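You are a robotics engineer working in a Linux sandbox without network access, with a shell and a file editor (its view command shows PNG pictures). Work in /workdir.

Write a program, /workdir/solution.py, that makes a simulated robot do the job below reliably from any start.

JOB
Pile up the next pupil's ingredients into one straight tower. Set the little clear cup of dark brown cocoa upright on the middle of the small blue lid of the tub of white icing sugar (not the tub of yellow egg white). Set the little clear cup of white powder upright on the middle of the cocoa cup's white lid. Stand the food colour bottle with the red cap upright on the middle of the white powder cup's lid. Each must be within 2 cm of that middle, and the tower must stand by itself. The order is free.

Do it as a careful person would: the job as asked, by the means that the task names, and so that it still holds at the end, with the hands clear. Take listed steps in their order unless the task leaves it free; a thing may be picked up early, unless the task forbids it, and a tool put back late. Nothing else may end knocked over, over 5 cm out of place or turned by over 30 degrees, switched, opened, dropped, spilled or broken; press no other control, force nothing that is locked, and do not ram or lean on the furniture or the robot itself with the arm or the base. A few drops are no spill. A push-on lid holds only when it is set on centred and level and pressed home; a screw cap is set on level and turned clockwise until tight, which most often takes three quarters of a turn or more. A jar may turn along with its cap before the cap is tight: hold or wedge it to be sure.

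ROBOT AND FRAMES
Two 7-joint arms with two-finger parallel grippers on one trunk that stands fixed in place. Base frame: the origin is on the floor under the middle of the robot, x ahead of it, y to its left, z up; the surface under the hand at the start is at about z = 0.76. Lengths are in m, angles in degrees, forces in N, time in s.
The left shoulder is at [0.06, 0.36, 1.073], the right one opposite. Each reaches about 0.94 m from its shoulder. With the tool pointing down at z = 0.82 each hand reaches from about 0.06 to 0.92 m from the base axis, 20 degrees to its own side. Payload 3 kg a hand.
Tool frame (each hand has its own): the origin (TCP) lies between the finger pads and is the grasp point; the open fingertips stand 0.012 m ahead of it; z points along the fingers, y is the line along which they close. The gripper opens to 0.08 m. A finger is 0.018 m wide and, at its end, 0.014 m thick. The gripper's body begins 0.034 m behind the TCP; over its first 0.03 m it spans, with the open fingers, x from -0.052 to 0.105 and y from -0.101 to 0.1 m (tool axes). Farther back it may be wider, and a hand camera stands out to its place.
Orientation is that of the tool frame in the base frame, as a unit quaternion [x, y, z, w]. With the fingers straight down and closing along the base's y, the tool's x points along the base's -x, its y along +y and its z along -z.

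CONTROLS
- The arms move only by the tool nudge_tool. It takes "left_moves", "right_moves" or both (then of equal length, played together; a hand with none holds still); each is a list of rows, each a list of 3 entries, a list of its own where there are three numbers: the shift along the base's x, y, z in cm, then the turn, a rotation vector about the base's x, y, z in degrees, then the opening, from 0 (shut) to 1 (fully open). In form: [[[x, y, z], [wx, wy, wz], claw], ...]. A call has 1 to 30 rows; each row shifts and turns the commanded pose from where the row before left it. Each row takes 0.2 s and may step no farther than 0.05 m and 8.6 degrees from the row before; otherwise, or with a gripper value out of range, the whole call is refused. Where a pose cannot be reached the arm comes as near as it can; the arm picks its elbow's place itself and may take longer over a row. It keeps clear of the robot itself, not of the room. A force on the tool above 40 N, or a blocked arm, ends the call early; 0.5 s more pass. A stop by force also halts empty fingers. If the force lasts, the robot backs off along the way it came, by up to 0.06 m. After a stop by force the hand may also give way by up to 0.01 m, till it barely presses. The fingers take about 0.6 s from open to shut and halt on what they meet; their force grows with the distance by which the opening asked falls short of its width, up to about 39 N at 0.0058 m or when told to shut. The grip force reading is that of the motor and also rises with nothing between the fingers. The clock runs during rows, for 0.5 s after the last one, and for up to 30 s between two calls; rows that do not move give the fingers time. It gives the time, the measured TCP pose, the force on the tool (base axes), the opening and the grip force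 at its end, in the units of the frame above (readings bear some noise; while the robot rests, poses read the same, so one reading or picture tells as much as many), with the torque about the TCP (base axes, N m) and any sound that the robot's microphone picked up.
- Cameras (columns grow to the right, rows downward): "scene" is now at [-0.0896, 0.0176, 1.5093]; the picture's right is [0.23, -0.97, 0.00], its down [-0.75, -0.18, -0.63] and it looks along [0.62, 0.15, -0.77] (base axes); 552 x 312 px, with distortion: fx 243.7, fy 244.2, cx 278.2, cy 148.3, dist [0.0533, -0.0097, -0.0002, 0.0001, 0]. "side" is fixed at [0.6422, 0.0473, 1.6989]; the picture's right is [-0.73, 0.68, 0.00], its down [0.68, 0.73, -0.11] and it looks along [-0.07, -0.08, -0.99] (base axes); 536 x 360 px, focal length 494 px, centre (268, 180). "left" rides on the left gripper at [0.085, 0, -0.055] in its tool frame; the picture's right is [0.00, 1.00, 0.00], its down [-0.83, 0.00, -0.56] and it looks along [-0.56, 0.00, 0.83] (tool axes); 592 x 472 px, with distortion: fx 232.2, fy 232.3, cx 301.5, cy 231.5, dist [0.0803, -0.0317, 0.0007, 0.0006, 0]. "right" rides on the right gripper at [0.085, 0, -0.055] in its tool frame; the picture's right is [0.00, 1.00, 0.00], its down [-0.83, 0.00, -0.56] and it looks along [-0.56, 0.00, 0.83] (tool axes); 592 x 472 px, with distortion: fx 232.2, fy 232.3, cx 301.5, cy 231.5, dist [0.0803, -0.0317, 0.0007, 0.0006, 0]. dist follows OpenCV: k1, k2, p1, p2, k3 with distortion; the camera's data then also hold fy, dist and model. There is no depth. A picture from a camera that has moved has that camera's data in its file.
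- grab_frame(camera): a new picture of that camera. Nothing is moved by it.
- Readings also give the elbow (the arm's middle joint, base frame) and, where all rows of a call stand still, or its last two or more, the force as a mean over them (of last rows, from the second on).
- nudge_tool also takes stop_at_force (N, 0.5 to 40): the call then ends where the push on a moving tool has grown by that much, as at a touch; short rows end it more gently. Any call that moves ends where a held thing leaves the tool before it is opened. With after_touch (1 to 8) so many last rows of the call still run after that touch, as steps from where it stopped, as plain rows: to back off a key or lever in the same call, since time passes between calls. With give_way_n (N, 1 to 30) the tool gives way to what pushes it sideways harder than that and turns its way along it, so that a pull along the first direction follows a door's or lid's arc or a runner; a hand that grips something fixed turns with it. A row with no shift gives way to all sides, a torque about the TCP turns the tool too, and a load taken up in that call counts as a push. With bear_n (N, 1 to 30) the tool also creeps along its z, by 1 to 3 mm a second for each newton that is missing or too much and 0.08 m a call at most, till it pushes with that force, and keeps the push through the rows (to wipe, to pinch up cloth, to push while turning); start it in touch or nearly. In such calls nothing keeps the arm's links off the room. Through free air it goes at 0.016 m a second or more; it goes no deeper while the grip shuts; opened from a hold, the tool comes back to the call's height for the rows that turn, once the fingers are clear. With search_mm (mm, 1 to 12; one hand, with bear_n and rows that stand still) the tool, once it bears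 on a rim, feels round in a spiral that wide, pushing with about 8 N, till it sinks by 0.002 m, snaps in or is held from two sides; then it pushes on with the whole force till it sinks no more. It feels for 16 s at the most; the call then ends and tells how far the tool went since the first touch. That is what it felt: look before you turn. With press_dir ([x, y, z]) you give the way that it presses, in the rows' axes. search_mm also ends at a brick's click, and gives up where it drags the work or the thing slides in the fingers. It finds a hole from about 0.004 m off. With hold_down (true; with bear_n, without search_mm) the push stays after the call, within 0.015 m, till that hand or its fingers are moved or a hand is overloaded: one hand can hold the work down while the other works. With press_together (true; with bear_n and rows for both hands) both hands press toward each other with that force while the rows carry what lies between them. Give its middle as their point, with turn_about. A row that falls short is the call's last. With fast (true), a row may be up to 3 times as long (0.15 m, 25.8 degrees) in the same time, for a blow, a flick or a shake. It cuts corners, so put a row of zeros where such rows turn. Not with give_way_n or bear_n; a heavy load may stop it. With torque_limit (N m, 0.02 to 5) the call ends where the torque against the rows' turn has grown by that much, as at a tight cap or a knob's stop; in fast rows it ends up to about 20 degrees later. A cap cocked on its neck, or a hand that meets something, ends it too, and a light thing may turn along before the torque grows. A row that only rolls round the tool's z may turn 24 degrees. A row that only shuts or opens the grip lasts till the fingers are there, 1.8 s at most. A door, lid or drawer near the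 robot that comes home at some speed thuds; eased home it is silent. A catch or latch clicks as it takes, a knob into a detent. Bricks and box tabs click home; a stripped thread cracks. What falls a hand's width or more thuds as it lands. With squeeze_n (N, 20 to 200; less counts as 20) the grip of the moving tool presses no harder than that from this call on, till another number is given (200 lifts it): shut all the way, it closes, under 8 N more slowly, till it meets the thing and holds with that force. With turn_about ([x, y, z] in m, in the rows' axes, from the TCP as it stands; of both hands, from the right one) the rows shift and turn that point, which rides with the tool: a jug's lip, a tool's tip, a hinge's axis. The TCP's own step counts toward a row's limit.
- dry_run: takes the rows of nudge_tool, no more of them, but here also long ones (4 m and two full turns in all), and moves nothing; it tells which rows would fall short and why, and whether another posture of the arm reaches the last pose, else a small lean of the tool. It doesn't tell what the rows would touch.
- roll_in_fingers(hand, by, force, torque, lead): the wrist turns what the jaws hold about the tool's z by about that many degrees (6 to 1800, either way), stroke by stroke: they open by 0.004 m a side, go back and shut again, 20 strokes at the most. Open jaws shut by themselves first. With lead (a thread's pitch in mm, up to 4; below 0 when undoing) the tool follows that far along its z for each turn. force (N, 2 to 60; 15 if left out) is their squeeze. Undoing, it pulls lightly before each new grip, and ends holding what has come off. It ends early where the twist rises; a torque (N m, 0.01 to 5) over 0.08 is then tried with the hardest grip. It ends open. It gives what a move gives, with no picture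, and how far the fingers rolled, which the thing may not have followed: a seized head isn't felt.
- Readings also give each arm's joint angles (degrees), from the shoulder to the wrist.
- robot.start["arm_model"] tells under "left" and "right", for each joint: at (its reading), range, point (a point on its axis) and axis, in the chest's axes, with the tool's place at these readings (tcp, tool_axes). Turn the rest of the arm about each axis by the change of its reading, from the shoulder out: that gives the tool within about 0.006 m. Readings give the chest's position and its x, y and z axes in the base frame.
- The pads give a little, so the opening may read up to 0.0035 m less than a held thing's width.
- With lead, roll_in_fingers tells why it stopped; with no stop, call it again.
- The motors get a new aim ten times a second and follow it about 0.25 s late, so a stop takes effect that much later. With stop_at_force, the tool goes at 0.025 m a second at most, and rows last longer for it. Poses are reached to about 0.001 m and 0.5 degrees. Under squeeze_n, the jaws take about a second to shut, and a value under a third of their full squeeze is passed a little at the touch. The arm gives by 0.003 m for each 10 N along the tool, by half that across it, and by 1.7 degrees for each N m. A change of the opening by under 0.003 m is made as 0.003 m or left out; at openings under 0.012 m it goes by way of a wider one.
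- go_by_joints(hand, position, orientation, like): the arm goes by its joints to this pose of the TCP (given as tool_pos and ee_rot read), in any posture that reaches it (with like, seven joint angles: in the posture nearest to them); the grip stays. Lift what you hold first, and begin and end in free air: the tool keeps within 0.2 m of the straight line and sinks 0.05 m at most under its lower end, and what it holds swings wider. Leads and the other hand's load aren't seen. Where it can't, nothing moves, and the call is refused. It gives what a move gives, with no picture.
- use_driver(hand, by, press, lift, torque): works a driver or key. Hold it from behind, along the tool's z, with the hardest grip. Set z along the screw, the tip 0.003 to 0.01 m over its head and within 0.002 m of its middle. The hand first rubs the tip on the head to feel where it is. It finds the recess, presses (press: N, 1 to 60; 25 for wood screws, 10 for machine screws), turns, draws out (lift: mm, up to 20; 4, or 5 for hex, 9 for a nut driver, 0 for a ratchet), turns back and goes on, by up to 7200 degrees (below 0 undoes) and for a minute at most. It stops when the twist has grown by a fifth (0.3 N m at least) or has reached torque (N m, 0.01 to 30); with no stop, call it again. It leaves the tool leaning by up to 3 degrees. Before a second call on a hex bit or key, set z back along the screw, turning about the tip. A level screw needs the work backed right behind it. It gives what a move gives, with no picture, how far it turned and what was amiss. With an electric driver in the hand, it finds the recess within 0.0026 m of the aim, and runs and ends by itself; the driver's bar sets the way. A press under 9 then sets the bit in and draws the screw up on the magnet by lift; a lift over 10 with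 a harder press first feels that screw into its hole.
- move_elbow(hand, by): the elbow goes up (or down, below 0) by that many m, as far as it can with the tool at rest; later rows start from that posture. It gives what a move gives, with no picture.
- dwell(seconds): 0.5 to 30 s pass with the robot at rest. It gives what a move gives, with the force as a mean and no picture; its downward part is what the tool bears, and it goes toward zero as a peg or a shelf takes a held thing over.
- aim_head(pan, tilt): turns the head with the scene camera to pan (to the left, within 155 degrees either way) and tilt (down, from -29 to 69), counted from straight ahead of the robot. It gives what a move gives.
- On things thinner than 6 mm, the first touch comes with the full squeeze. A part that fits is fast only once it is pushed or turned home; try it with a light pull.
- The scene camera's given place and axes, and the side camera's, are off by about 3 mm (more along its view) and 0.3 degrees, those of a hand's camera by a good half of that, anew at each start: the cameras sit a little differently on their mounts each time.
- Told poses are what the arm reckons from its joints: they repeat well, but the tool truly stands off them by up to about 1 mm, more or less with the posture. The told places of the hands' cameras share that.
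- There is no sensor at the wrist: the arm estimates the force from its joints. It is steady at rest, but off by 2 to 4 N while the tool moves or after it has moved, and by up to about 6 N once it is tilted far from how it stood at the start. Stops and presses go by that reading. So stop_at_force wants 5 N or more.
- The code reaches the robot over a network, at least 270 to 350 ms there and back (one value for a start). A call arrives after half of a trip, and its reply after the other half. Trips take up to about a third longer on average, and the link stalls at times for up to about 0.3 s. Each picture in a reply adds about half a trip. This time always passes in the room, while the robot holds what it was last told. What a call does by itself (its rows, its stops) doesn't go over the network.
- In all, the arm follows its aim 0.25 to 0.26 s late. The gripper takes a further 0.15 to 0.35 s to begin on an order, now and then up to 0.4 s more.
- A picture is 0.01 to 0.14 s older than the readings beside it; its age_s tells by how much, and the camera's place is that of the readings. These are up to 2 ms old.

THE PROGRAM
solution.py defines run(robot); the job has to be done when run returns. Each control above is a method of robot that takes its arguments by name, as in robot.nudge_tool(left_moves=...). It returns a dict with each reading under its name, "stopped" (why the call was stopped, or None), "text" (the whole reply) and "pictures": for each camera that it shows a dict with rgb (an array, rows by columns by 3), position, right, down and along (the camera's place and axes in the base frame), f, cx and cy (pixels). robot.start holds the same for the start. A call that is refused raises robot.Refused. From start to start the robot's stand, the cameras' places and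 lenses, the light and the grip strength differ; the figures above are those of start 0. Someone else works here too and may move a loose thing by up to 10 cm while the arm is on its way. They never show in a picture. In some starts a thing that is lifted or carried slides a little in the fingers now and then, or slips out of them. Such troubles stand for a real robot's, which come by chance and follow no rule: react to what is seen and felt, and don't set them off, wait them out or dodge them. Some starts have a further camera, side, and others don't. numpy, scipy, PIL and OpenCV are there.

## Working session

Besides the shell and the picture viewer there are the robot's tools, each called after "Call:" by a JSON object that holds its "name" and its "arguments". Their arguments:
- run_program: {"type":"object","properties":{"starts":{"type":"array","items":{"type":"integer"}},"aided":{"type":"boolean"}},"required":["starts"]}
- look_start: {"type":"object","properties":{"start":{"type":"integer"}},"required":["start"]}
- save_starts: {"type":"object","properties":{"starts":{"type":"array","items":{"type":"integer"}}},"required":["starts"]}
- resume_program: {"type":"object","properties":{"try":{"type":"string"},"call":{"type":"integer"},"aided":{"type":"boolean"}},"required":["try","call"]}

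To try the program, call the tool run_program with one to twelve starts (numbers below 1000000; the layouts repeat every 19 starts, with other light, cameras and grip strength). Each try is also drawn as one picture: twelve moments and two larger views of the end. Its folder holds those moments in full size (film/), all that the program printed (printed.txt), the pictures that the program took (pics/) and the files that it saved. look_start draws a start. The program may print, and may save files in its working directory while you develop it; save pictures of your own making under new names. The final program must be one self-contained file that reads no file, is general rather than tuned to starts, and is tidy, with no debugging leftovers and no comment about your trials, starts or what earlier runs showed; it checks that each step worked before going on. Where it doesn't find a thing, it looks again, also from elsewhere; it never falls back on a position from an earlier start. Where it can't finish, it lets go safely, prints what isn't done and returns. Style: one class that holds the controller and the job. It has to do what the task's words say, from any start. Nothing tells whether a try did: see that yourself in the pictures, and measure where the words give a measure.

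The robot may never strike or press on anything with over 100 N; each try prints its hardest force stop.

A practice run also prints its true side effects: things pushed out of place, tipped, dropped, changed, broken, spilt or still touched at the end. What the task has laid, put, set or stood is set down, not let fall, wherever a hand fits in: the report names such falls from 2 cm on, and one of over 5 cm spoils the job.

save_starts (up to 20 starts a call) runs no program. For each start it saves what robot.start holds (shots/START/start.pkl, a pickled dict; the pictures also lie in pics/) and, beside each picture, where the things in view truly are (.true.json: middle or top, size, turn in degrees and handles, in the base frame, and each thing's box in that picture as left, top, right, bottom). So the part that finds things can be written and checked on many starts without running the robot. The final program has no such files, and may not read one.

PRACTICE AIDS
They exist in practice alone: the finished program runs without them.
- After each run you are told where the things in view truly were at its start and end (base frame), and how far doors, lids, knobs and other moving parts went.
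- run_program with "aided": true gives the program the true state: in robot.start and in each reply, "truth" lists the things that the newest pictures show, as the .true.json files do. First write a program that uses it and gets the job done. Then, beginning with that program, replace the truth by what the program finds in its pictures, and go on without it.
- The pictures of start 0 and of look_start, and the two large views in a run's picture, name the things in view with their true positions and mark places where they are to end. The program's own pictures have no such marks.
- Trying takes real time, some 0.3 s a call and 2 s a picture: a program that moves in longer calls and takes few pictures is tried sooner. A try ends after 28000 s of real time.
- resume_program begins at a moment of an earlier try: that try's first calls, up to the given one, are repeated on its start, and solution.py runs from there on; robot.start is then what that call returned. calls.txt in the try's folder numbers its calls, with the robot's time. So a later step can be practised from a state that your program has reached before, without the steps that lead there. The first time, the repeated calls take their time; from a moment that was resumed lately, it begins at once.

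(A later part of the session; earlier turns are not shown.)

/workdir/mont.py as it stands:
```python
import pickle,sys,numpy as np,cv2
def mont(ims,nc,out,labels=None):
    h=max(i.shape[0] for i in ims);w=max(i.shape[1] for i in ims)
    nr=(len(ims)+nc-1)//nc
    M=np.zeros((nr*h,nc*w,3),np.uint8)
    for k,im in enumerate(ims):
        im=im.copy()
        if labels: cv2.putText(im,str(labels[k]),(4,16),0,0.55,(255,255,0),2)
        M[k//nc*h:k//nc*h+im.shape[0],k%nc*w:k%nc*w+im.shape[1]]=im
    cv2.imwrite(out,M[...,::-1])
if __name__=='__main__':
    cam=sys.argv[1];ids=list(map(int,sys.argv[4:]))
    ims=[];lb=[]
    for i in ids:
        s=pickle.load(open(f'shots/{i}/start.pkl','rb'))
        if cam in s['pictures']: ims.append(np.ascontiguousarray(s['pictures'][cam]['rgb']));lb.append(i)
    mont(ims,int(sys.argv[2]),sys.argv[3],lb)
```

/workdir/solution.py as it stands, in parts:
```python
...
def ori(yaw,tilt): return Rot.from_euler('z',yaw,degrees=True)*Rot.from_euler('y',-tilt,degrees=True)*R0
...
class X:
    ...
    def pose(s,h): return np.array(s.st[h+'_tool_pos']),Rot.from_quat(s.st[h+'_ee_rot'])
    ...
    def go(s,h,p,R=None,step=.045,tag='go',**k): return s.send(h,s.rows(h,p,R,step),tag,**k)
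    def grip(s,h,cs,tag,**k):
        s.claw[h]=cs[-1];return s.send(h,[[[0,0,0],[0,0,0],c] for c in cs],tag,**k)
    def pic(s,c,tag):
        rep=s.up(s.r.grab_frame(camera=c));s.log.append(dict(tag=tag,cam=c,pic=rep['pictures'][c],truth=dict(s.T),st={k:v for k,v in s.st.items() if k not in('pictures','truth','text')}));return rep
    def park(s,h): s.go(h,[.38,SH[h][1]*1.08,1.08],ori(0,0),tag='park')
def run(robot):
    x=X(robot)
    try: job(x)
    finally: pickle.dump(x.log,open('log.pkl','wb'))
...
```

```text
truly, at the end (base frame, m): cocoa portion cup middle [0.57, 0.05, 0.833], turned -90.0 degrees; small blue lid middle [0.57, 0.05, 0.818], turned -90.0 degrees; cream of tartar portion cup middle [0.57, 0.05, 0.864], turned -90.0 degrees; white lid middle [0.57, 0.05, 0.847], turned -90.0 degrees; red food colour bottle middle [0.57, 0.051, 0.921], turned -90.0 degrees; white lid middle [0.57, 0.05, 0.878], turned -90.0 degrees; lid middle [0.57, 0.051, 0.958], turned -90.0 degrees; icing sugar tub middle [0.57, 0.05, 0.788], turned -90.0 degrees; clamshell lid middle [0.684, 0.425, 1.026], turned to 180.0 degrees (shut 0.0, open 180.0); paper gift bag middle [0.69, 0.431, 0.894]; piping template sheet middle [0.707, 0.434, 0.897], its own corners [[0.672, 0.517, 0.76], [0.739, 0.35, 0.76], [0.731, 0.347, 1.036], [0.663, 0.514, 1.036]], 15% lying open; dial middle [0.67, -0.27, 0.808], turned to 0.0 degrees (shut 0.0, open 355.0); kitchen timer middle [0.67, -0.27, 0.777], turned -100.0 degrees
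truly, parts that move: dial turns from 0 (shut) to 355 (open) degrees: 0 at the start, 0 to 0 on the way, 0 at the end; clamshell lid turns from 0 (shut) to 180 (open) degrees: 180 at the start, 180 to 180 on the way, 180 at the end; white mixer whisk turns from 0 (shut) to 360 (open) degrees: 0 at the start, 0 to 0 on the way, 0 at the end; white mixer planetary hub turns from 0 (shut) to 360 (open) degrees: -0 at the start, -0 to -0 on the way, -0 at the end; kitchen scale tare button slides from 0 (shut) to 2 (open) mm: -0 at the start, -0 to -0 on the way, -0 at the end
0502, 0.794] F [1.0, 0.4, -1.7] w 0.0498 18.4 rel [-0.  0. -4.] tilt 0 foot 0.775 
rise r 57.9 [0.7703, -0.0504, 0.8979] F [1.3, 2.6, -1.0] w 0.0498 18.1 rel [-0.  0. -4.] tilt 0 foot 0.879 
carry r 60.5 [0.5702, 0.0495, 0.8975] F [2.2, 2.4, -1.9] w 0.0498 17.7 rel [-0.  1. -4.] tilt 0 foot 0.879 
near r 62.3 [0.5702, 0.0491, 0.8765] F [0.6, 1.5, -1.6] w 0.0498 18.1 rel [-0. -0. -4.] tilt 0 foot 0.858 
touch r 66.2 [0.5705, 0.0491, 0.8678] F [1.1, 1.6, 1.0] w 0.0498 17.3 rel [-1. -0. -5.] tilt 0 foot 0.849 stopped in row 13 (right hand): the force on the tool changed by as mu
ease r 67.8 [0.5704, 0.0491, 0.8678] F [1.0, 1.7, 0.1] w 0.0547 0.0 rel [-0. -0. -4.] tilt 0 foot 0.849 
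open r 69.2 [0.5703, 0.0491, 0.8678] F [1.0, 1.7, 0.1] w 0.0738 0.0 rel [-0. -0. -4.] tilt 0 foot 0.849 
up r 70.9 [0.5708, 0.0484, 0.9188] F [1.7, 1.0, -1.0] w 0.0738 0.0 rel [ -1.   1. -55.] tilt 0 foot 0.849 
go r 73.0 [0.5431, 0.0369, 0.9997] F [-0.8, 1.5, 0.5] w 0.0797 0.0  
RESULT cream of tartar portion cup [0.57, 0.049, 0.864] 0 [0.57, 0.05, 0.818]
red food colour bottle right 23.962488974578182 0.0
go r 75.3 [0.5451, -0.145, 0.9861] F [0.3, 4.6, -1.1] w 0.0797 0.1  
go r 77.2 [0.6001, -0.12, 0.8808] F [0.4, 1.9, 1.1] w 0.0797 0.1  
go r 80.4 [0.6005, -0.1206, 0.8398] F [-0.2, 0.7, 2.1] w 0.0797 0.1  
grip r 84.3 [0.6005, -0.1206, 0.8399] F [-0.2, 0.9, 2.2] w 0.0194 17.7 rel [ -1.   1. -38.] tilt 0 foot 0.76 
lift r 85.9 [0.6005, -0.1206, 0.8549] F [0.9, 1.6, 0.3] w 0.0194 17.7 rel [ -1.   1. -39.] tilt 0 foot 0.775 
rise r 88.4 [0.6003, -0.1207, 0.9885] F [1.0, 2.3, -2.7] w 0.0194 17.9 rel [ -0.   1. -39.] tilt 0 foot 0.909 
carry r 90.6 [0.5699, 0.0498, 0.9891] F [-0.5, 1.2, 0.4] w 0.0194 18.2 rel [  0.   0. -38.] tilt 0 foot 0.909 
near r 92.2 [0.5704, 0.0493, 0.9669] F [-0.4, 0.0, 0.7] w 0.0194 18.1 rel [ -0.   1. -39.] tilt 1 foot 0.887 
touch r 95.8 [0.5707, 0.05, 0.9593] F [-0.4, 2.3, 2.5] w 0.0194 17.6 rel [ -1.   0. -38.] tilt 1 foot 0.88 stopped in row 11 (right hand): the force on the tool changed by as mu
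ease r 97.6 [0.5703, 0.0496, 0.9588] F [1.0, 2.2, 0.3] w 0.0243 0.0 rel [ -0.   1. -38.] tilt 0 foot 0.88 
open r 99.3 [0.5703, 0.0496, 0.9588] F [1.0, 2.2, 0.3] w 0.0433 0.2 rel [ -0.   1. -38.] tilt 0 foot 0.88 
up r 100.9 [0.5702, 0.0491, 1.0045] F [0.1, 1.3, -0.6] w 0.0433 0.0 rel [ -0.   2. -83.] tilt 0 foot 0.88 
go r 103.3 [0.5438, 0.0378, 1.0445] F [-1.6, 1.0, -1.5] w 0.0801 0.1  
RESULT red food colour bottle [0.57, 0.051, 0.921] 0 [0.57, 0.05, 0.818]

start 107: the program ran to its end; ended at 110 s after 70 calls; force stops 0; side effects: none; picture: runs/004_start107/film.png
truly, at the start (base frame, m): cocoa portion cup middle [0.75, 0.05, 0.774], turned -90.0 degrees; small blue lid middle [0.57, 0.0, 0.818], turned -90.0 degrees; cream of tartar portion cup middle [0.77, -0.1, 0.774], turned -90.0 degrees; white lid middle [0.75, 0.05, 0.789], turned -90.0 degrees; red food colour bottle middle [0.6, -0.17, 0.801], turned -90.0 degrees; white lid middle [0.77, -0.1, 0.789], turned -90.0 degrees; clamshell lid middle [0.684, 0.375, 1.026], turned to 180.0 degrees (shut 0.0, open 180.0); paper gift bag middle [0.69, 0.381, 0.894]; piping template sheet middle [0.707, 0.384, 0.897], its own corners [[0.672, 0.467, 0.76], [0.739, 0.3, 0.76], [0.731, 0.297, 1.036], [0.663, 0.464, 1.036]], 15% lying open; lid middle [0.6, -0.17, 0.838], turned -90.0 degrees; paper gift bag middle [0.901, 0.341, 0.937]; piping template sheet middle [0.918, 0.343, 0.938], its own corners [[0.896, 0.43, 0.801], [0.939, 0.255, 0.801], [0.93, 0.253, 1.076], [0.886, 0.428, 1.076]], 15% lying open; dial middle [0.67, -0.32, 0.808], turned to 0.0 degrees (shut 0.0, open 355.0); kitchen timer middle [0.67, -0.32, 0.777], turned -100.0 degrees; icing sugar tub middle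 [0.57, 0.0, 0.788], turned -90.0 degrees; silicone baking mat middle [0.907, 0.376, 0.8], its own corners [[0.764, 0.563, 0.8], [0.786, 0.174, 0.8], [1.05, 0.188, 0.8], [1.028, 0.578, 0.8]], 100% lying open
truly, at the end (base frame, m): cocoa portion cup middle [0.571, 0.0, 0.833], turned -90.0 degrees; small blue lid middle [0.57, 0.0, 0.818], turned -90.0 degrees; cream of tartar portion cup middle [0.569, 0.0, 0.864], turned -90.0 degrees; white lid middle [0.571, 0.0, 0.847], turned -90.0 degrees; red food colour bottle middle [0.569, 0.0, 0.921], turned -90.0 degrees; white lid middle [0.569, 0.001, 0.878], turned -90.0 degrees; lid middle [0.569, 0.0, 0.958], turned -90.0 degrees; icing sugar tub middle [0.57, 0.0, 0.788], turned -90.0 degrees; clamshell lid middle [0.684, 0.375, 1.026], turned to 180.0 degrees (shut 0.0, open 180.0); paper gift bag middle [0.69, 0.381, 0.894]; piping template sheet middle [0.707, 0.384, 0.897], its own corners [[0.672, 0.467, 0.76], [0.739, 0.3, 0.76], [0.731, 0.297, 1.036], [0.663, 0.464, 1.036]], 15% lying open; dial middle [0.67, -0.32, 0.808], turned to 0.0 degrees (shut 0.0, open 355.0); kitchen timer middle [0.67, -0.32, 0.777], turned -100.0 degrees
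truly, parts that move: clamshell lid turns from 0 (shut) to 180 (open) degrees: 180 at the start, 180 to 180 on the way, 180 at the end; dial turns from 0 (shut) to 355 (open) degrees: 0 at the start, 0 to 0 on the way, 0 at the end; white mixer whisk turns from 0 (shut) to 360 (open) degrees: 0 at the start, 0 to 0 on the way, 0 at the end; white mixer planetary hub turns from 0 (shut) to 360 (open) degrees: -0 at the start, -0 to -0 on the way, -0 at the end
 -0.9] w 0.0494 17.5 rel [ 0.  1. -4.] tilt 0 foot 0.775 
rise r 61.9 [0.7683, -0.099, 0.8968] F [0.0, -0.9, -2.3] w 0.0494 18.1 rel [ 1.  0. -4.] tilt 0 foot 0.879 
carry r 64.6 [0.569, -0.0004, 0.8973] F [0.3, 1.7, -0.7] w 0.0494 18.2 rel [ 1.  0. -3.] tilt 0 foot 0.879 
near r 66.4 [0.5693, -0.0002, 0.8757] F [1.5, 0.6, -0.8] w 0.0494 18.1 rel [ 1.  0. -4.] tilt 0 foot 0.858 
touch r 70.5 [0.5699, 0.0003, 0.8671] F [-0.1, -0.7, -1.4] w 0.0494 17.1 rel [ 0. -0. -4.] tilt 0 foot 0.849 stopped in row 13 (right hand): the force on the tool changed by as mu
ease r 72.7 [0.569, 0.0004, 0.8672] F [1.5, -0.5, -1.6] w 0.0543 0.0 rel [ 0. -0. -3.] tilt 0 foot 0.849 
open r 74.2 [0.569, 0.0004, 0.8672] F [1.4, -0.3, -1.4] w 0.0733 0.0 rel [ 0. -0. -3.] tilt 0 foot 0.849 
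up r 75.8 [0.5682, 0.0005, 0.9191] F [0.7, -1.3, -0.5] w 0.0733 0.1 rel [  1.  -0. -55.] tilt 0 foot 0.849 
go r 77.8 [0.5404, -0.0105, 0.9998] F [0.3, -1.2, 0.1] w 0.0801 0.0  
RESULT cream of tartar portion cup [0.569, 0.0, 0.864] 0 [0.57, 0.0, 0.818]
red food colour bottle right 19.384515679357833 0.0
go r 80.2 [0.5423, -0.1901, 0.9862] F [0.7, 0.6, -1.6] w 0.0801 0.0  
go r 82.2 [0.5994, -0.171, 0.8812] F [0.8, -0.2, 0.5] w 0.0801 0.2  
go r 85.3 [0.5998, -0.1701, 0.8396] F [0.4, 1.0, -1.4] w 0.0801 0.0  
grip r 89.7 [0.5998, -0.1702, 0.8397] F [-0.4, -0.5, -0.4] w 0.0192 17.8 rel [  0.   0. -38.] tilt 0 foot 0.76 
lift r 91.4 [0.5997, -0.1703, 0.8542] F [0.0, 0.3, -1.2] w 0.0192 18.2 rel [  0.   0. -38.] tilt 0 foot 0.775 
rise r 94.0 [0.5992, -0.17, 0.9883] F [-0.1, 0.9, -2.1] w 0.0192 17.9 rel [ -0.   0. -38.] tilt 0 foot 0.909 
carry r 96.3 [0.5688, -0.0001, 0.9888] F [1.3, -0.3, -1.3] w 0.0192 18.2 rel [  0.   0. -38.] tilt 0 foot 0.909 
near r 98.2 [0.5693, -0.0004, 0.9661] F [2.3, 1.7, -0.8] w 0.0192 18.6 rel [ -0.   0. -38.] tilt 0 foot 0.886 
touch r 101.6 [0.569, -0.0004, 0.9593] F [0.1, -1.5, -1.1] w 0.0192 17.9 rel [  0.   0. -38.] tilt 0 foot 0.88 stopped in row 10 (right hand): the force on the tool changed by as mu
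ease r 103.8 [0.5689, -0.0004, 0.9592] F [0.3, -1.3, -2.2] w 0.0242 0.0 rel [  0.   0. -38.] tilt 0 foot 0.88 
open r 105.4 [0.5689, -0.0004, 0.9592] F [0.2, -1.3, -2.5] w 0.0432 0.0 rel [  0.   0. -38.] tilt 0 foot 0.88 
up r 107.1 [0.569, -0.0006, 1.0049] F [1.2, -1.6, -1.8] w 0.0432 0.0 rel [  0.   1. -84.] tilt 0 foot 0.88 
go r 108.9 [0.5408, -0.0105, 1.0438] F [0.4, 0.1, -0.7] w 0.0801 0.0  
RESULT red food colour bottle [0.569, 0.0, 0.921] 0 [0.57, 0.0, 0.818]
```

```bash
cd /workdir; for d in runs/*_start10?; do echo "== $d"; head -1 $d/printed.txt; grep -E 'MOVED|RESULT|TIPPED|^(grip|lift|rise|carry|near|touch|up) ' $d/printed.txt | sed -E 's/F \[[^]]*\] //' | cut -c1-170 | grep -E 'MOVED|RESULT|TIPPED|lift|carry'; done
```

```text
== runs/004_start100
['scene', 'right', 'left', 'side']
lift l 22.8 [0.7, 0.1007, 0.7924] w 0.0493 17.8 rel [ 0. -1. -3.] tilt 0 foot 0.775 
carry l 27.9 [0.5197, 0.0504, 0.8938] w 0.0493 17.5 rel [ 0. -0. -3.] tilt 0 foot 0.876 
RESULT cocoa portion cup [0.52, 0.051, 0.833] 0 [0.52, 0.05, 0.818]
lift r 57.6 [0.7195, -0.0503, 0.7928] w 0.0493 17.6 rel [ 0. -1. -4.] tilt 0 foot 0.775 
carry r 62.8 [0.5201, 0.0489, 0.8963] w 0.0493 17.4 rel [ 1.  0. -3.] tilt 1 foot 0.878 
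RESULT cream of tartar portion cup [0.52, 0.049, 0.864] 0 [0.52, 0.05, 0.818]
lift r 89.9 [0.5499, -0.1206, 0.8544] w 0.0194 17.8 rel [  0.  -0. -38.] tilt 0 foot 0.775 
carry r 94.9 [0.5195, 0.0503, 0.9881] w 0.0194 18.0 rel [  1.  -0. -38.] tilt 0 foot 0.909 
RESULT red food colour bottle [0.52, 0.051, 0.921] 0 [0.52, 0.05, 0.818]
== runs/004_start101
['scene', 'right', 'left', 'side']
lift l 24.9 [0.7992, 0.1005, 0.7932] w 0.0494 18.0 rel [ 1. -1. -4.] tilt 0 foot 0.775 
carry l 29.9 [0.6191, 0.0504, 0.8951] w 0.0494 18.4 rel [ 1. -0. -4.] tilt 0 foot 0.877 
RESULT cocoa portion cup [0.621, 0.05, 0.833] 0 [0.62, 0.05, 0.818]
lift r 61.6 [0.8192, -0.0504, 0.7934] w 0.0498 18.1 rel [ 1.  0. -3.] tilt 0 foot 0.775 
carry r 66.6 [0.6198, 0.049, 0.8969] w 0.0498 17.7 rel [ 1.  0. -4.] tilt 0 foot 0.879 
RESULT cream of tartar portion cup [0.62, 0.049, 0.864] 0 [0.62, 0.05, 0.818]
lift r 92.6 [0.649, -0.1204, 0.8542] w 0.0194 18.8 rel [  1.  -1. -37.] tilt 0 foot 0.775 
carry r 97.5 [0.6191, 0.0497, 0.9881] w 0.0194 18.9 rel [  1.   0. -37.] tilt 0 foot 0.909 
RESULT red food colour bottle [0.619, 0.05, 0.921] 0 [0.62, 0.05, 0.818]
== runs/004_start102
['scene', 'right', 'left', 'side']
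lift l 24.6 [0.7498, 0.1002, 0.7933] w 0.0495 17.4 rel [ 0. -0. -3.] tilt 0 foot 0.775 
carry l 29.6 [0.57, 0.0514, 0.8939] w 0.0495 17.0 rel [ 0. -0. -4.] tilt 0 foot 0.876 
RESULT cocoa portion cup [0.57, 0.05, 0.833] 0 [0.57, 0.05, 0.818]
lift r 59.9 [0.7705, -0.0506, 0.7939] w 0.0499 16.9 rel [-0. -0. -4.] tilt 0 foot 0.776 
carry r 65.1 [0.5708, 0.0488, 0.8972] w 0.0499 16.8 rel [-1. -1. -4.] tilt 0 foot 0.879 
RESULT cream of tartar portion cup [0.571, 0.049, 0.864] 0 [0.57, 0.05, 0.818]
lift r 94.3 [0.5994, -0.1208, 0.8551] w 0.0192 17.3 rel [  1.   1. -38.] tilt 0 foot 0.775 
carry r 99.2 [0.57, 0.0491, 0.9883] w 0.0192 18.0 rel [  0.  -0. -38.] tilt 0 foot 0.909 
RESULT red food colour bottle [0.57, 0.05, 0.921] 0 [0.57, 0.05, 0.818]
== runs/004_start103
['scene', 'right', 'left', 'side']
lift l 23.4 [0.7501, 0.0497, 0.7933] w 0.0498 18.6 rel [-0.  0. -4.] tilt 0 foot 0.775 
carry l 28.0 [0.57, 0.0008, 0.894] w 0.0498 18.7 rel [ 0.  0. -4.] tilt 0 foot 0.876 
RESULT cocoa portion cup [0.57, -0.001, 0.833] 0 [0.57, 0.0, 0.818]
lift r 57.2 [0.7693, -0.0996, 0.7937] w 0.0495 18.3 rel [ 1.  1. -5.] tilt 0 foot 0.775 
carry r 62.0 [0.5691, 0.0003, 0.8974] w 0.0495 18.3 rel [ 1.  1. -4.] tilt 0 foot 0.879 
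RESULT cream of tartar portion cup [0.569, 0.0, 0.864] 0 [0.57, 0.0, 0.818]
lift r 87.5 [0.6002, -0.171, 0.8542] w 0.0192 16.8 rel [ -0.   0. -38.] tilt 0 foot 0.775 
lift r 105.0 [0.6022, -0.174, 0.8544] w 0.0192 18.6 rel [ -0.   0. -37.] tilt 0 foot 0.775 
lift r 123.2 [0.6025, -0.1781, 0.8546] w 0.0192 18.3 rel [ -1.   0. -38.] tilt 0 foot 0.775 
carry r 128.1 [0.57, -0.0005, 0.988] w 0.0192 17.7 rel [  0.  -0. -38.] tilt 0 foot 0.909 
RESULT red food colour bottle [0.57, 0.0, 0.921] 0 [0.57, 0.0, 0.818]
== runs/004_start104
['scene', 'right', 'left', 'side']
lift l 23.8 [0.7003, 0.1005, 0.7927] w 0.0492 17.7 rel [-0.  1. -4.] tilt 0 foot 0.775 
carry l 28.9 [0.52, 0.0503, 0.8941] w 0.0492 17.9 rel [ 0.  1. -3.] tilt 0 foot 0.876 
RESULT cocoa portion cup [0.52, 0.051, 0.833] 0 [0.52, 0.05, 0.818]
lift r 59.6 [0.7195, -0.0509, 0.7937] w 0.0496 18.3 rel [ 0. -0. -5.] tilt 0 foot 0.775 
carry r 64.8 [0.5198, 0.0489, 0.8971] w 0.0496 18.5 rel [ 1.  0. -4.] tilt 0 foot 0.879 
RESULT cream of tartar portion cup [0.519, 0.05, 0.864] 0 [0.52, 0.05, 0.818]
lift r 91.8 [0.55, -0.1204, 0.8546] w 0.0188 17.2 rel [  0.  -1. -52.] tilt 0 foot 0.761 
carry r 96.8 [0.52, 0.0492, 0.9883] w 0.0188 17.3 rel [  0.  -0. -52.] tilt 0 foot 0.895 
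RESULT red food colour bottle [0.52, 0.05, 0.921] 0 [0.52, 0.05, 0.818]
== runs/004_start105
['scene', 'right', 'left', 'side']
lift l 22.8 [0.7996, 0.1002, 0.793] w 0.0496 17.7 rel [ 0. -0. -4.] tilt 0 foot 0.774 
carry l 27.7 [0.6194, 0.0508, 0.8945] w 0.0496 17.9 rel [ 1. -1. -4.] tilt 0 foot 0.876 
RESULT cocoa portion cup [0.619, 0.05, 0.833] 0 [0.62, 0.05, 0.818]
lift r 60.0 [0.8195, -0.0502, 0.7931] w 0.0496 18.0 rel [ 0.  0. -4.] tilt 0 foot 0.775 
carry r 65.2 [0.6195, 0.049, 0.8968] w 0.0496 18.1 rel [ 0.  0. -4.] tilt 0 foot 0.879 
RESULT cream of tartar portion cup [0.62, 0.049, 0.864] 0 [0.62, 0.05, 0.818]
lift r 93.3 [0.6499, -0.1208, 0.8542] w 0.0192 18.2 rel [  0.   1. -38.] tilt 0 foot 0.775 
carry r 98.3 [0.6196, 0.0493, 0.9885] w 0.0192 17.9 rel [  0.   1. -39.] tilt 0 foot 0.909 
RESULT red food colour bottle [0.619, 0.05, 0.921] 0 [0.62, 0.05, 0.818]
== runs/004_start106
['scene', 'right', 'left', 'side']
lift l 21.9 [0.7501, 0.1002, 0.7929] w 0.0495 17.8 rel [-0. -0. -4.] tilt 0 foot 0.775 
carry l 26.6 [0.5704, 0.0506, 0.8941] w 0.0495 18.1 rel [-0. -1. -4.] tilt 0 foot 0.876 
RESULT cocoa portion cup [0.57, 0.05, 0.833] 0 [0.57, 0.05, 0.818]
lift r 55.6 [0.7705, -0.0502, 0.794] w 0.0498 18.4 rel [-0.  0. -4.] tilt 0 foot 0.775 
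carry r 60.5 [0.5702, 0.0495, 0.8975] w 0.0498 17.7 rel [-0.  1. -4.] tilt 0 foot 0.879 
RESULT cream of tartar portion cup [0.57, 0.049, 0.864] 0 [0.57, 0.05, 0.818]
lift r 85.9 [0.6005, -0.1206, 0.8549] w 0.0194 17.7 rel [ -1.   1. -39.] tilt 0 foot 0.775 
carry r 90.6 [0.5699, 0.0498, 0.9891] w 0.0194 18.2 rel [  0.   0. -38.] tilt 0 foot 0.909 
RESULT red food colour bottle [0.57, 0.051, 0.921] 0 [0.57, 0.05, 0.818]
== runs/004_start107
['scene', 'right', 'left', 'side']
lift l 24.0 [0.7499, 0.0503, 0.7936] w 0.0497 18.0 rel [ 0. -0. -5.] tilt 0 foot 0.775 
carry l 28.9 [0.5704, 0.0008, 0.8942] w 0.0497 17.6 rel [-0.  0. -4.] tilt 0 foot 0.876 
RESULT cocoa portion cup [0.571, 0.0, 0.833] 0 [0.57, 0.0, 0.818]
lift r 59.5 [0.769, -0.0995, 0.7932] w 0.0494 17.5 rel [ 0.  1. -4.] tilt 0 foot 0.775 
carry r 64.6 [0.569, -0.0004, 0.8973] w 0.0494 18.2 rel [ 1.  0. -3.] tilt 0 foot 0.879 
RESULT cream of tartar portion cup [0.569, 0.0, 0.864] 0 [0.57, 0.0, 0.818]
lift r 91.4 [0.5997, -0.1703, 0.8542] w 0.0192 18.2 rel [  0.   0. -38.] tilt 0 foot 0.775 
carry r 96.3 [0.5688, -0.0001, 0.9888] w 0.0192 18.2 rel [  0.   0. -38.] tilt 0 foot 0.909 
RESULT red food colour bottle [0.569, 0.0, 0.921] 0 [0.57, 0.0, 0.818]
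```

```bash
cd /workdir; grep -E '^(grip|lift|rise) r' runs/004_start103/printed.txt | tail -9 | cut -c1-200; cat > logmont.py <<'E'
import sys,pickle,cv2,numpy as np
from mont import mont
out,nc,sc,pat=sys.argv[1],int(sys.argv[2]),float(sys.argv[3]),sys.argv[4].split(',')
ims=[];lb=[]
for d in sys.argv[5:]:
    for e in pickle.load(open(d+'/log.pkl','rb')):
        if any(e['tag'].endswith(p) for p in pat):
            ims.append(cv2.resize(np.ascontiguousarray(e['pic']['rgb']),None,fx=sc,fy=sc,interpolation=cv2.INTER_AREA));lb.append(d[-3:]+' '+e['tag'][:5]+e['tag'][-2:])
mont(ims,nc,out,lb)
E
python3 logmont.py v/a.png 4 0.75 low,survey runs/004_start10[0-5]; python3 logmont.py v/b.png 4 0.75 :H,:I,:K,:L runs/004_start104
```

```text
grip r 85.9 [0.6003, -0.1709, 0.8395] F [-0.2, 2.1, 0.2] w 0.0192 17.4 rel [ -0.   1. -37.] tilt 0 foot 0.76 
lift r 87.5 [0.6002, -0.171, 0.8542] F [1.7, 2.8, -1.4] w 0.0192 16.8 rel [ -0.   0. -38.] tilt 0 foot 0.775 
rise r 89.3 [0.6003, -0.1702, 0.9297] F [-0.6, 4.5, -0.8] w 0.009 0.1 rel [   1.   -4. -128.] tilt 0 foot 0.76 stopped in row 4 (right hand): the held thing left the tool; the comma
grip r 103.5 [0.6021, -0.1741, 0.8393] F [0.7, 0.2, -0.1] w 0.0192 18.8 rel [ -0.   0. -37.] tilt 0 foot 0.76 
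lift r 105.0 [0.6022, -0.174, 0.8544] F [0.9, 2.1, -1.1] w 0.0192 18.6 rel [ -0.   0. -37.] tilt 0 foot 0.775 
rise r 107.1 [0.6024, -0.1738, 0.9351] F [-0.6, 2.0, -1.9] w 0.0008 0.1 rel [  -0.   -4. -134.] tilt 0 foot 0.76 stopped in row 4 (right hand): the held thing left the tool; the comma
grip r 121.6 [0.6025, -0.178, 0.8394] F [0.8, 3.2, 0.6] w 0.0192 18.6 rel [ -1.   0. -37.] tilt 0 foot 0.76 
lift r 123.2 [0.6025, -0.1781, 0.8546] F [0.1, 1.7, -2.3] w 0.0192 18.3 rel [ -1.   0. -38.] tilt 0 foot 0.775 
rise r 125.7 [0.602, -0.178, 0.9885] F [1.0, 1.2, -2.5] w 0.0192 18.4 rel [  0.   0. -38.] tilt 0 foot 0.909 
```

View /workdir/v/a.png

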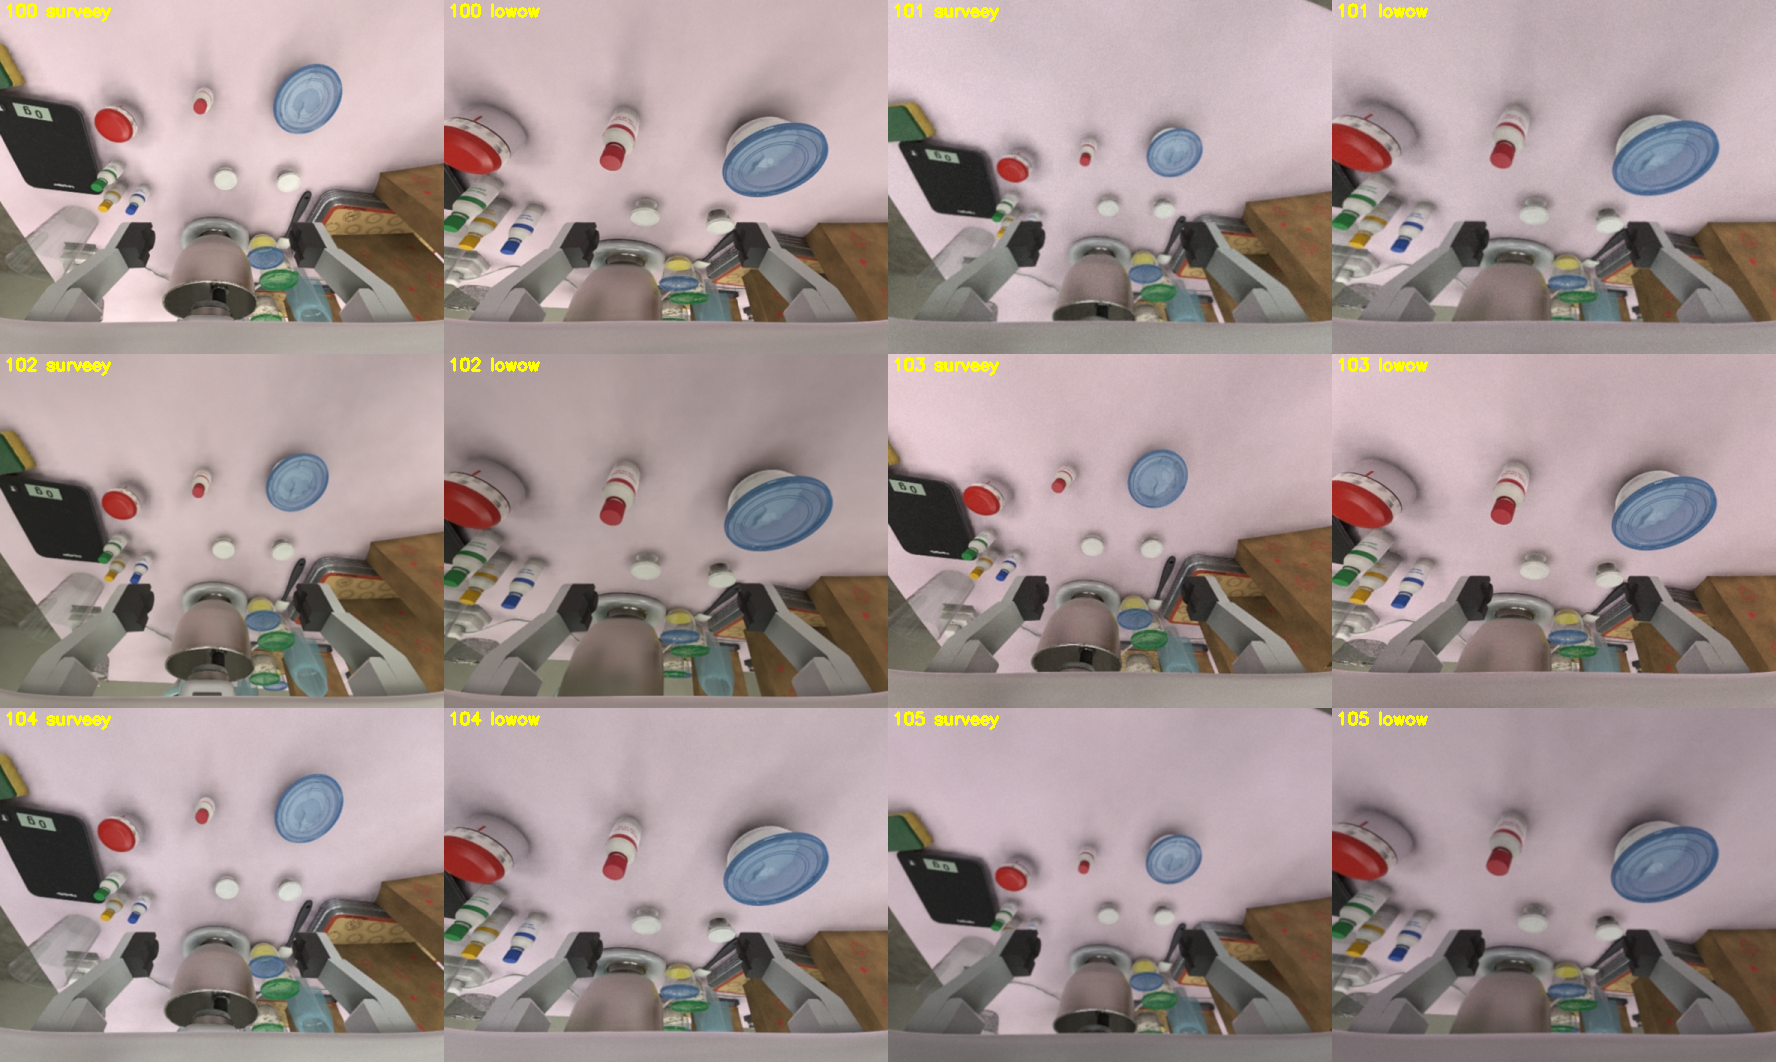

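View /workdir/v/b.png

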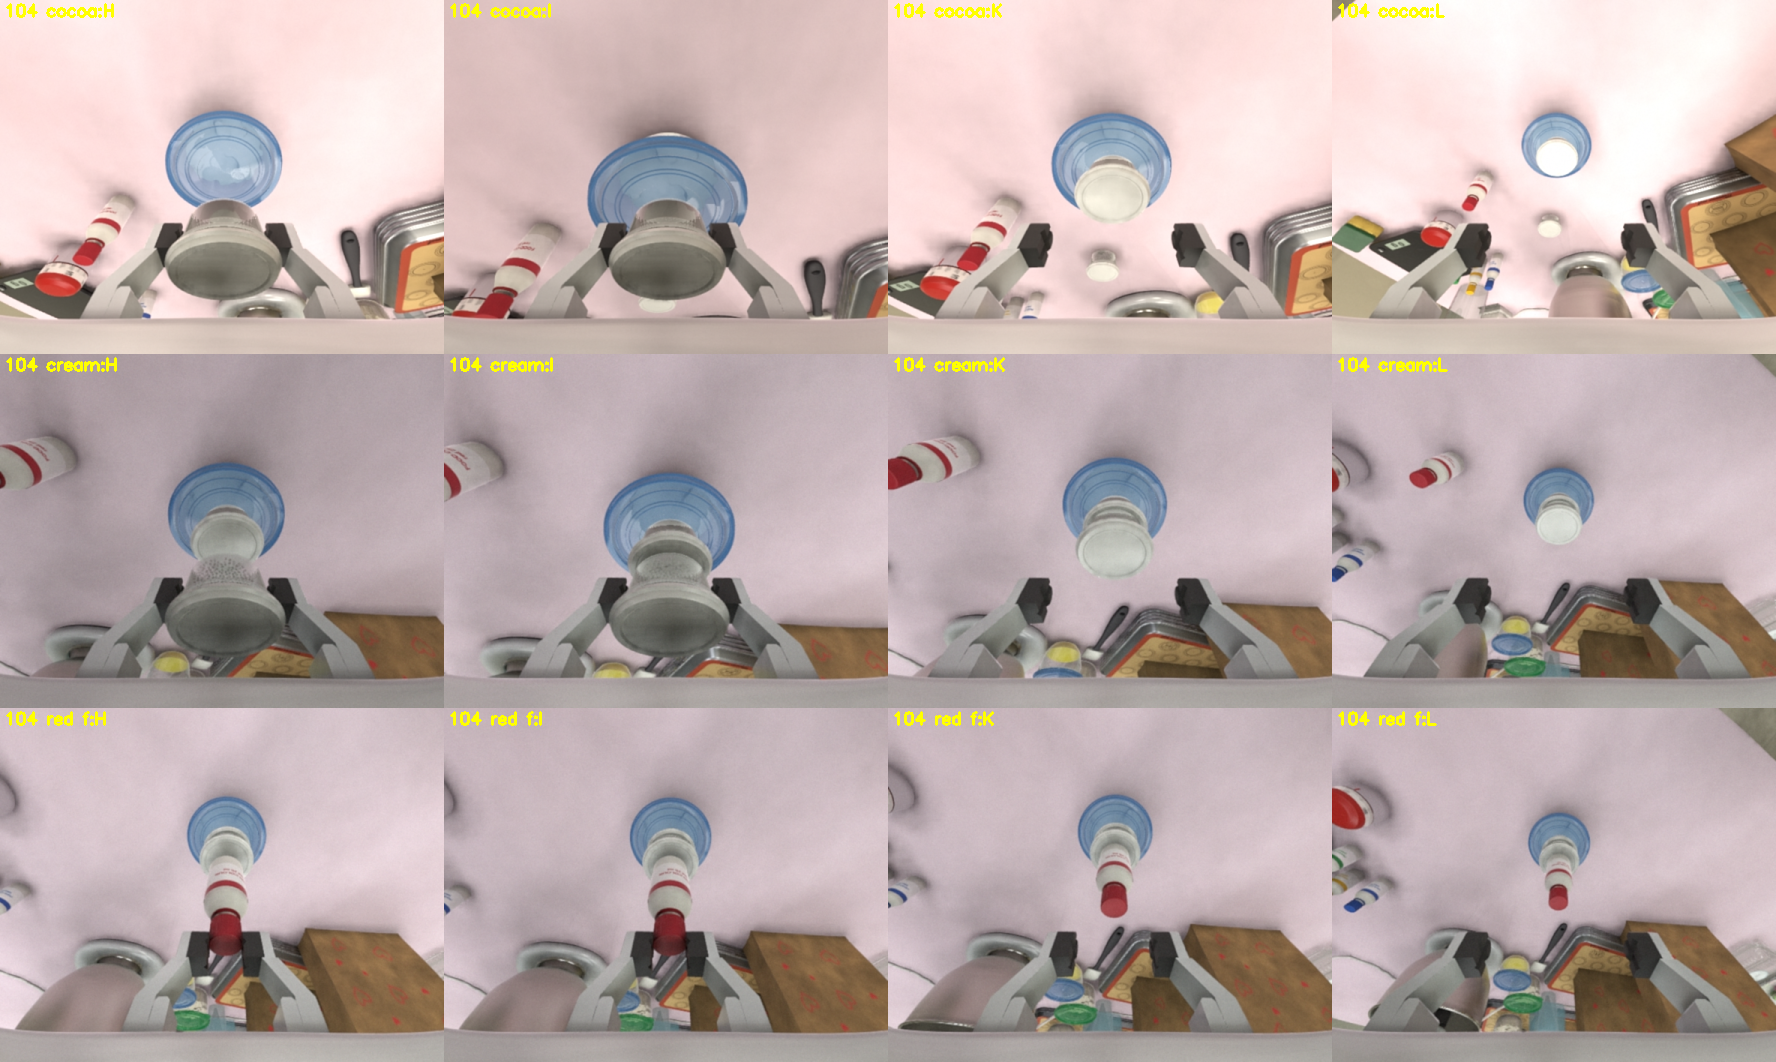

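```bash
cd /workdir; cat > data.py <<'E'
import pickle,glob,json,numpy as np
CO,CR,BO,TU='cocoa portion cup','cream of tartar portion cup','red food colour bottle','small blue lid'
def logs(pat='runs/004_*'):
    for d in sorted(glob.glob(pat)):
        for i,e in enumerate(pickle.load(open(d+'/log.pkl','rb'))):
            e['id']=d.split('start')[-1]+':'+str(i)+':'+e['tag'][:5]+e['tag'][-2:]+e['cam'][0];yield e
def starts(cams=('left','right')):
    for d in sorted(glob.glob('shots/*'),key=lambda s:int(s.split('/')[1])):
        s=pickle.load(open(d+'/start.pkl','rb'));T={}
        for f in glob.glob(d+'/pics/*.true.json'):
            for t in json.load(open(f))['things']: T[t['name']]=t
        for c in cams:
            if c in s['pictures']: yield dict(id='s'+d.split('/')[1]+c[0],tag='start',cam=c,pic=s['pictures'][c],truth=T,st=s)
E
cat > t1.py <<'E'
from data import *
import cv2
from mont import mont
L=list(logs())+list(starts())
for e in L:
    im=e['pic']['rgb'].astype(float);e['med']=np.median(im[:300].reshape(-1,3),0);e['sat']=(im[:300].min(2)>=250).mean()
L.sort(key=lambda e:-e['med'].sum())
print([(e['id'],e['med'].astype(int).tolist(),round(e['sat'],2)) for e in L[:8]]);print([(e['id'],e['med'].astype(int).tolist()) for e in L[-4:]])
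sel=[e for e in L if e['id'] in('104:2:cocoa:Al','104:3:cocoa:Bl','104:4:cocoa:Dl','104:9:cocoa:Ll','101:0:surveeyr','104:14:cream:Hr','s9l','s2l')]
ims=[];lb=[]
for e in sel:
    im=cv2.GaussianBlur(e['pic']['rgb'].astype(np.float32),(0,0),1);l=np.log(im+8)
    g=l[...,1]-(l[...,0]+l[...,2])/2;g-=np.median(g[:300])
    ims+=[np.ascontiguousarray(e['pic']['rgb']),np.repeat(np.clip(100+g*1000,0,255).astype(np.uint8)[...,None],3,2)];lb+=[e['id'],'']
mont([cv2.resize(i,None,fx=.7,fy=.7,interpolation=cv2.INTER_AREA) for i in ims],4,'v/a.png',lb)
E
python3 t1.py
```

```text
[('104:9:cocoa:Ll', [255, 237, 235], np.float64(0.12)), ('106:8:cocoa:Kl', [254, 235, 232], np.float64(0.19)), ('104:6:cocoa:Hl', [255, 228, 226], np.float64(0.0)), ('106:0:surveeyr', [248, 224, 227], np.float64(0.0)), ('106:9:cocoa:Ll', [252, 223, 221], np.float64(0.01)), ('104:8:cocoa:Kl', [253, 222, 220], np.float64(0.0)), ('106:25:red f:Lr', [240, 216, 219], np.float64(0.0)), ('106:23:red f:Ir', [237, 213, 215], np.float64(0.0))]
[('102:4:cocoa:Dl', [135, 118, 115]), ('101:12:cream:Dr', [128, 115, 117]), ('105:13:cream:Fr', [111, 99, 102]), ('105:12:cream:Dr', [108, 96, 99])]
```

View /workdir/v/a.png

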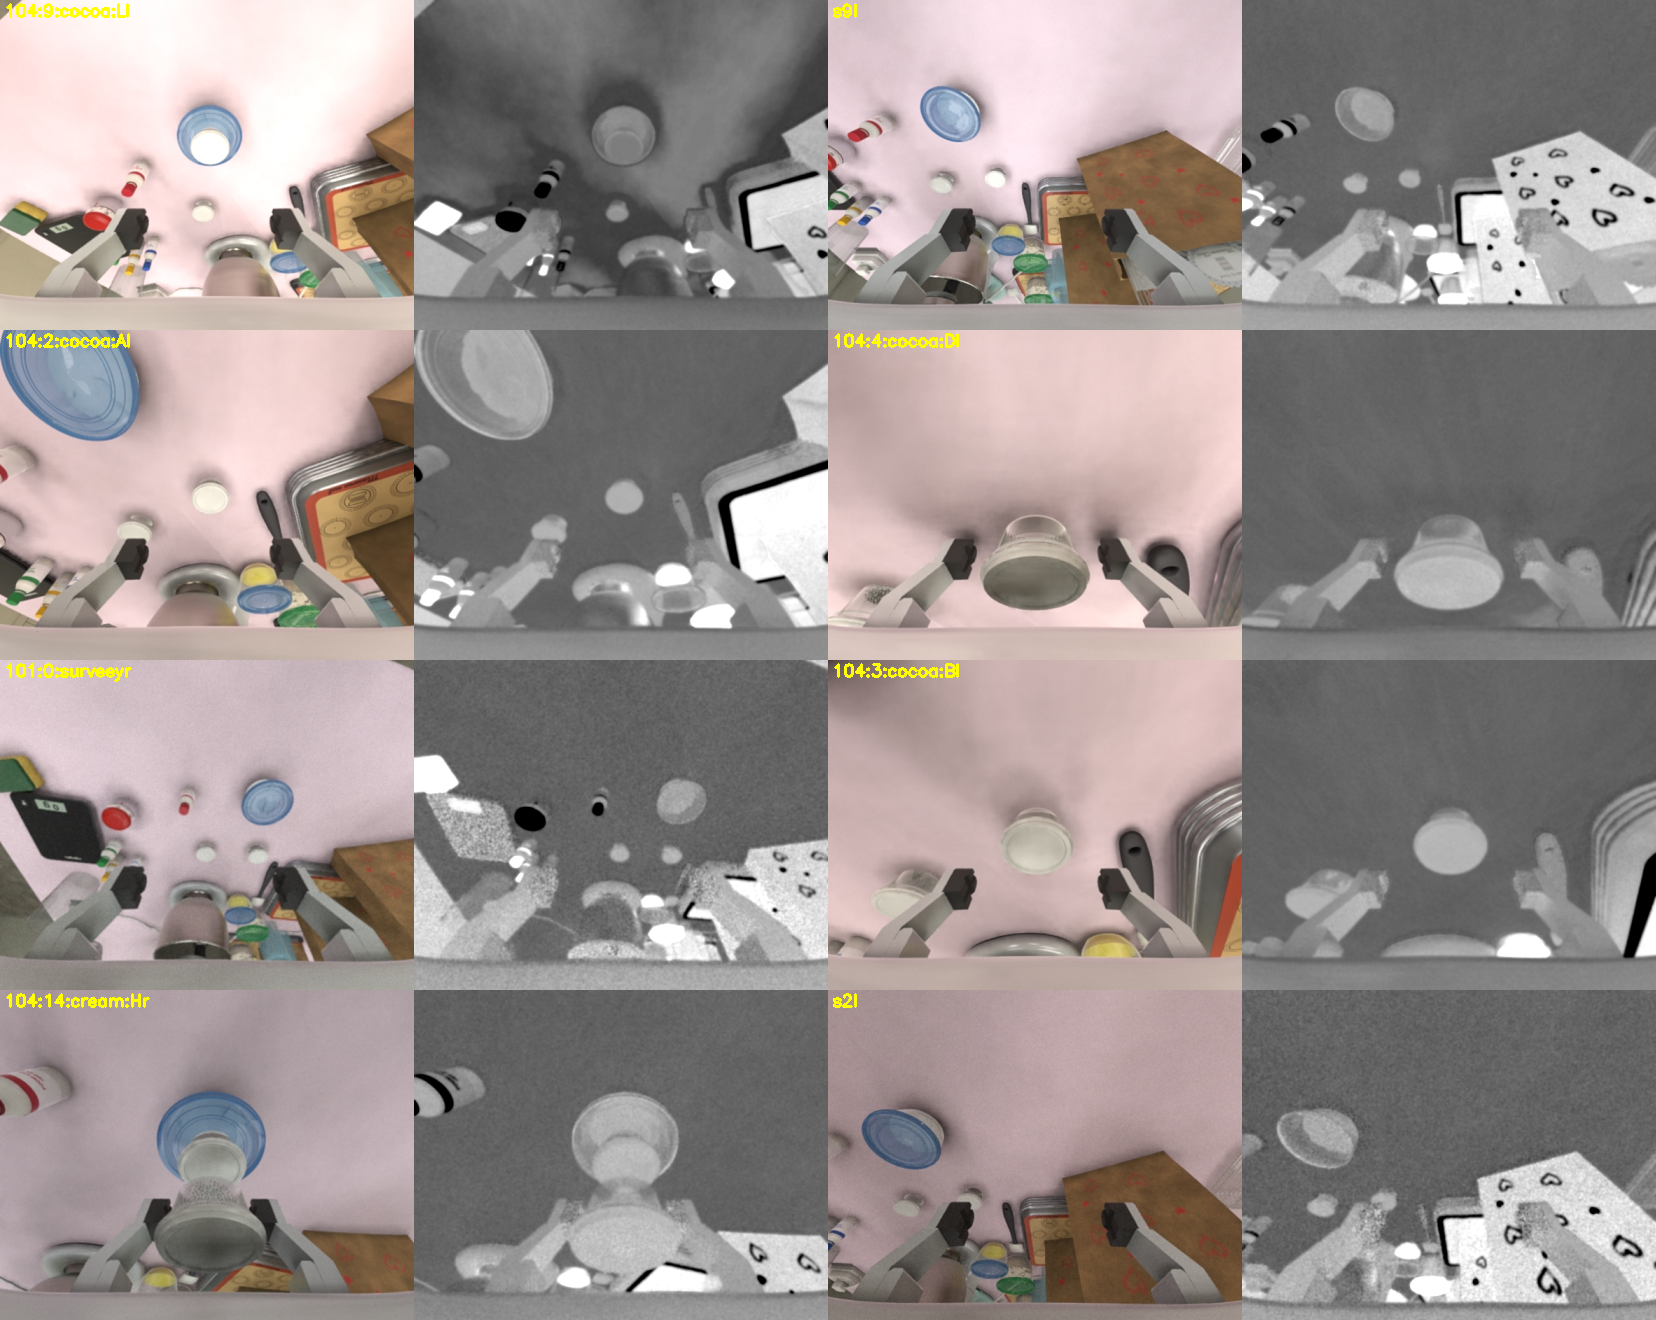

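```bash
cd /workdir; cp solution.py aided1.py; sed -n '1,/^def job/p' aided1.py > solution.py; sed -i 's/^def run(robot):/def print(*a):\n    open("out.txt","a").write(" ".join(map(str,a))+"\\n")\ndef run(robot):/' solution.py; cat >> solution.py <<'E'
    h='right';name=BO;gz=.080
    x.go('right',[.52,-.15,1.0],ori(20,0));x.pic('right','survey')
    for k in range(10):
        if x.T[name]['tilt']>10: print('TIPPED');break
        c=np.array(x.T[name]['centre']);R=ori(20,0)
        x.go(h,[*c[:2],.88],R);x.go(h,[*c[:2],.76+gz],R,step=.01)
        x.held=name
        w0=x.grip(h,[0],'grip%d'%(k%2),squeeze_n=[20,200][k%2])[h+'_gripper_width']
        def lost(rep): return rep['stopped'] or rep[h+'_grasp_force']<8 or rep[h+'_gripper_width']<w0-.004
        for tag,p,st in [('lift',[*c[:2],.855],.005),('rise',[*c[:2],.98],.025),('carry',[c[0]-.12,c[1]-.1,.98],.025),('back',[*c[:2],.865],.025)]:
            rep=x.go(h,p,R,step=st,tag=tag)
            if lost(rep): break
        if not lost(rep):
            x.pic(h,'hold:I')
            hz=x.pose(h)[0][2]-x.T[name]['foot_top_z'][0]
            x.go(h,[*c[:2],.76+hz],R,step=.005,tag='down');w=x.st[h+'_gripper_width']/.08
            x.grip(h,[w+.02,w+.06,w+.2,1],'open')
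        else: x.grip(h,[1],'open')
        x.held=None
    if x.T[name]['tilt']<10:
        c=np.array(x.T[name]['centre']);x.go(h,[*c[:2],.88],R);x.go(h,[*c[:2],.84],R,step=.01);x.grip(h,[0],'g')
        x.go(h,[*c[:2],.87],R);a=(int(c[0]*100)%3-1)*50+200
        x.go(h,[*c[:2],.87],ori(a-180,-55));x.go(h,[*c[:2],.825],None);x.grip(h,[1],'drop')
    p=x.pose(h)[0];x.go(h,[*p[:2],1.0],None)
    x.go('right',[.52,-.15,1.05],ori(10,0));x.pic('right','lying:A');c=np.array(x.T[name]['centre']);print('LYING',x.T[name])
    for yaw in (-40,60):
        u=np.array([np.cos(np.radians(yaw)),np.sin(np.radians(yaw))])
        x.go('right',[*(c[:2]-.02*u),.92],ori(yaw,-20));x.pic('right','lying:B')
    import builtins;builtins.print('done')
E
```

```text
(no output)
```

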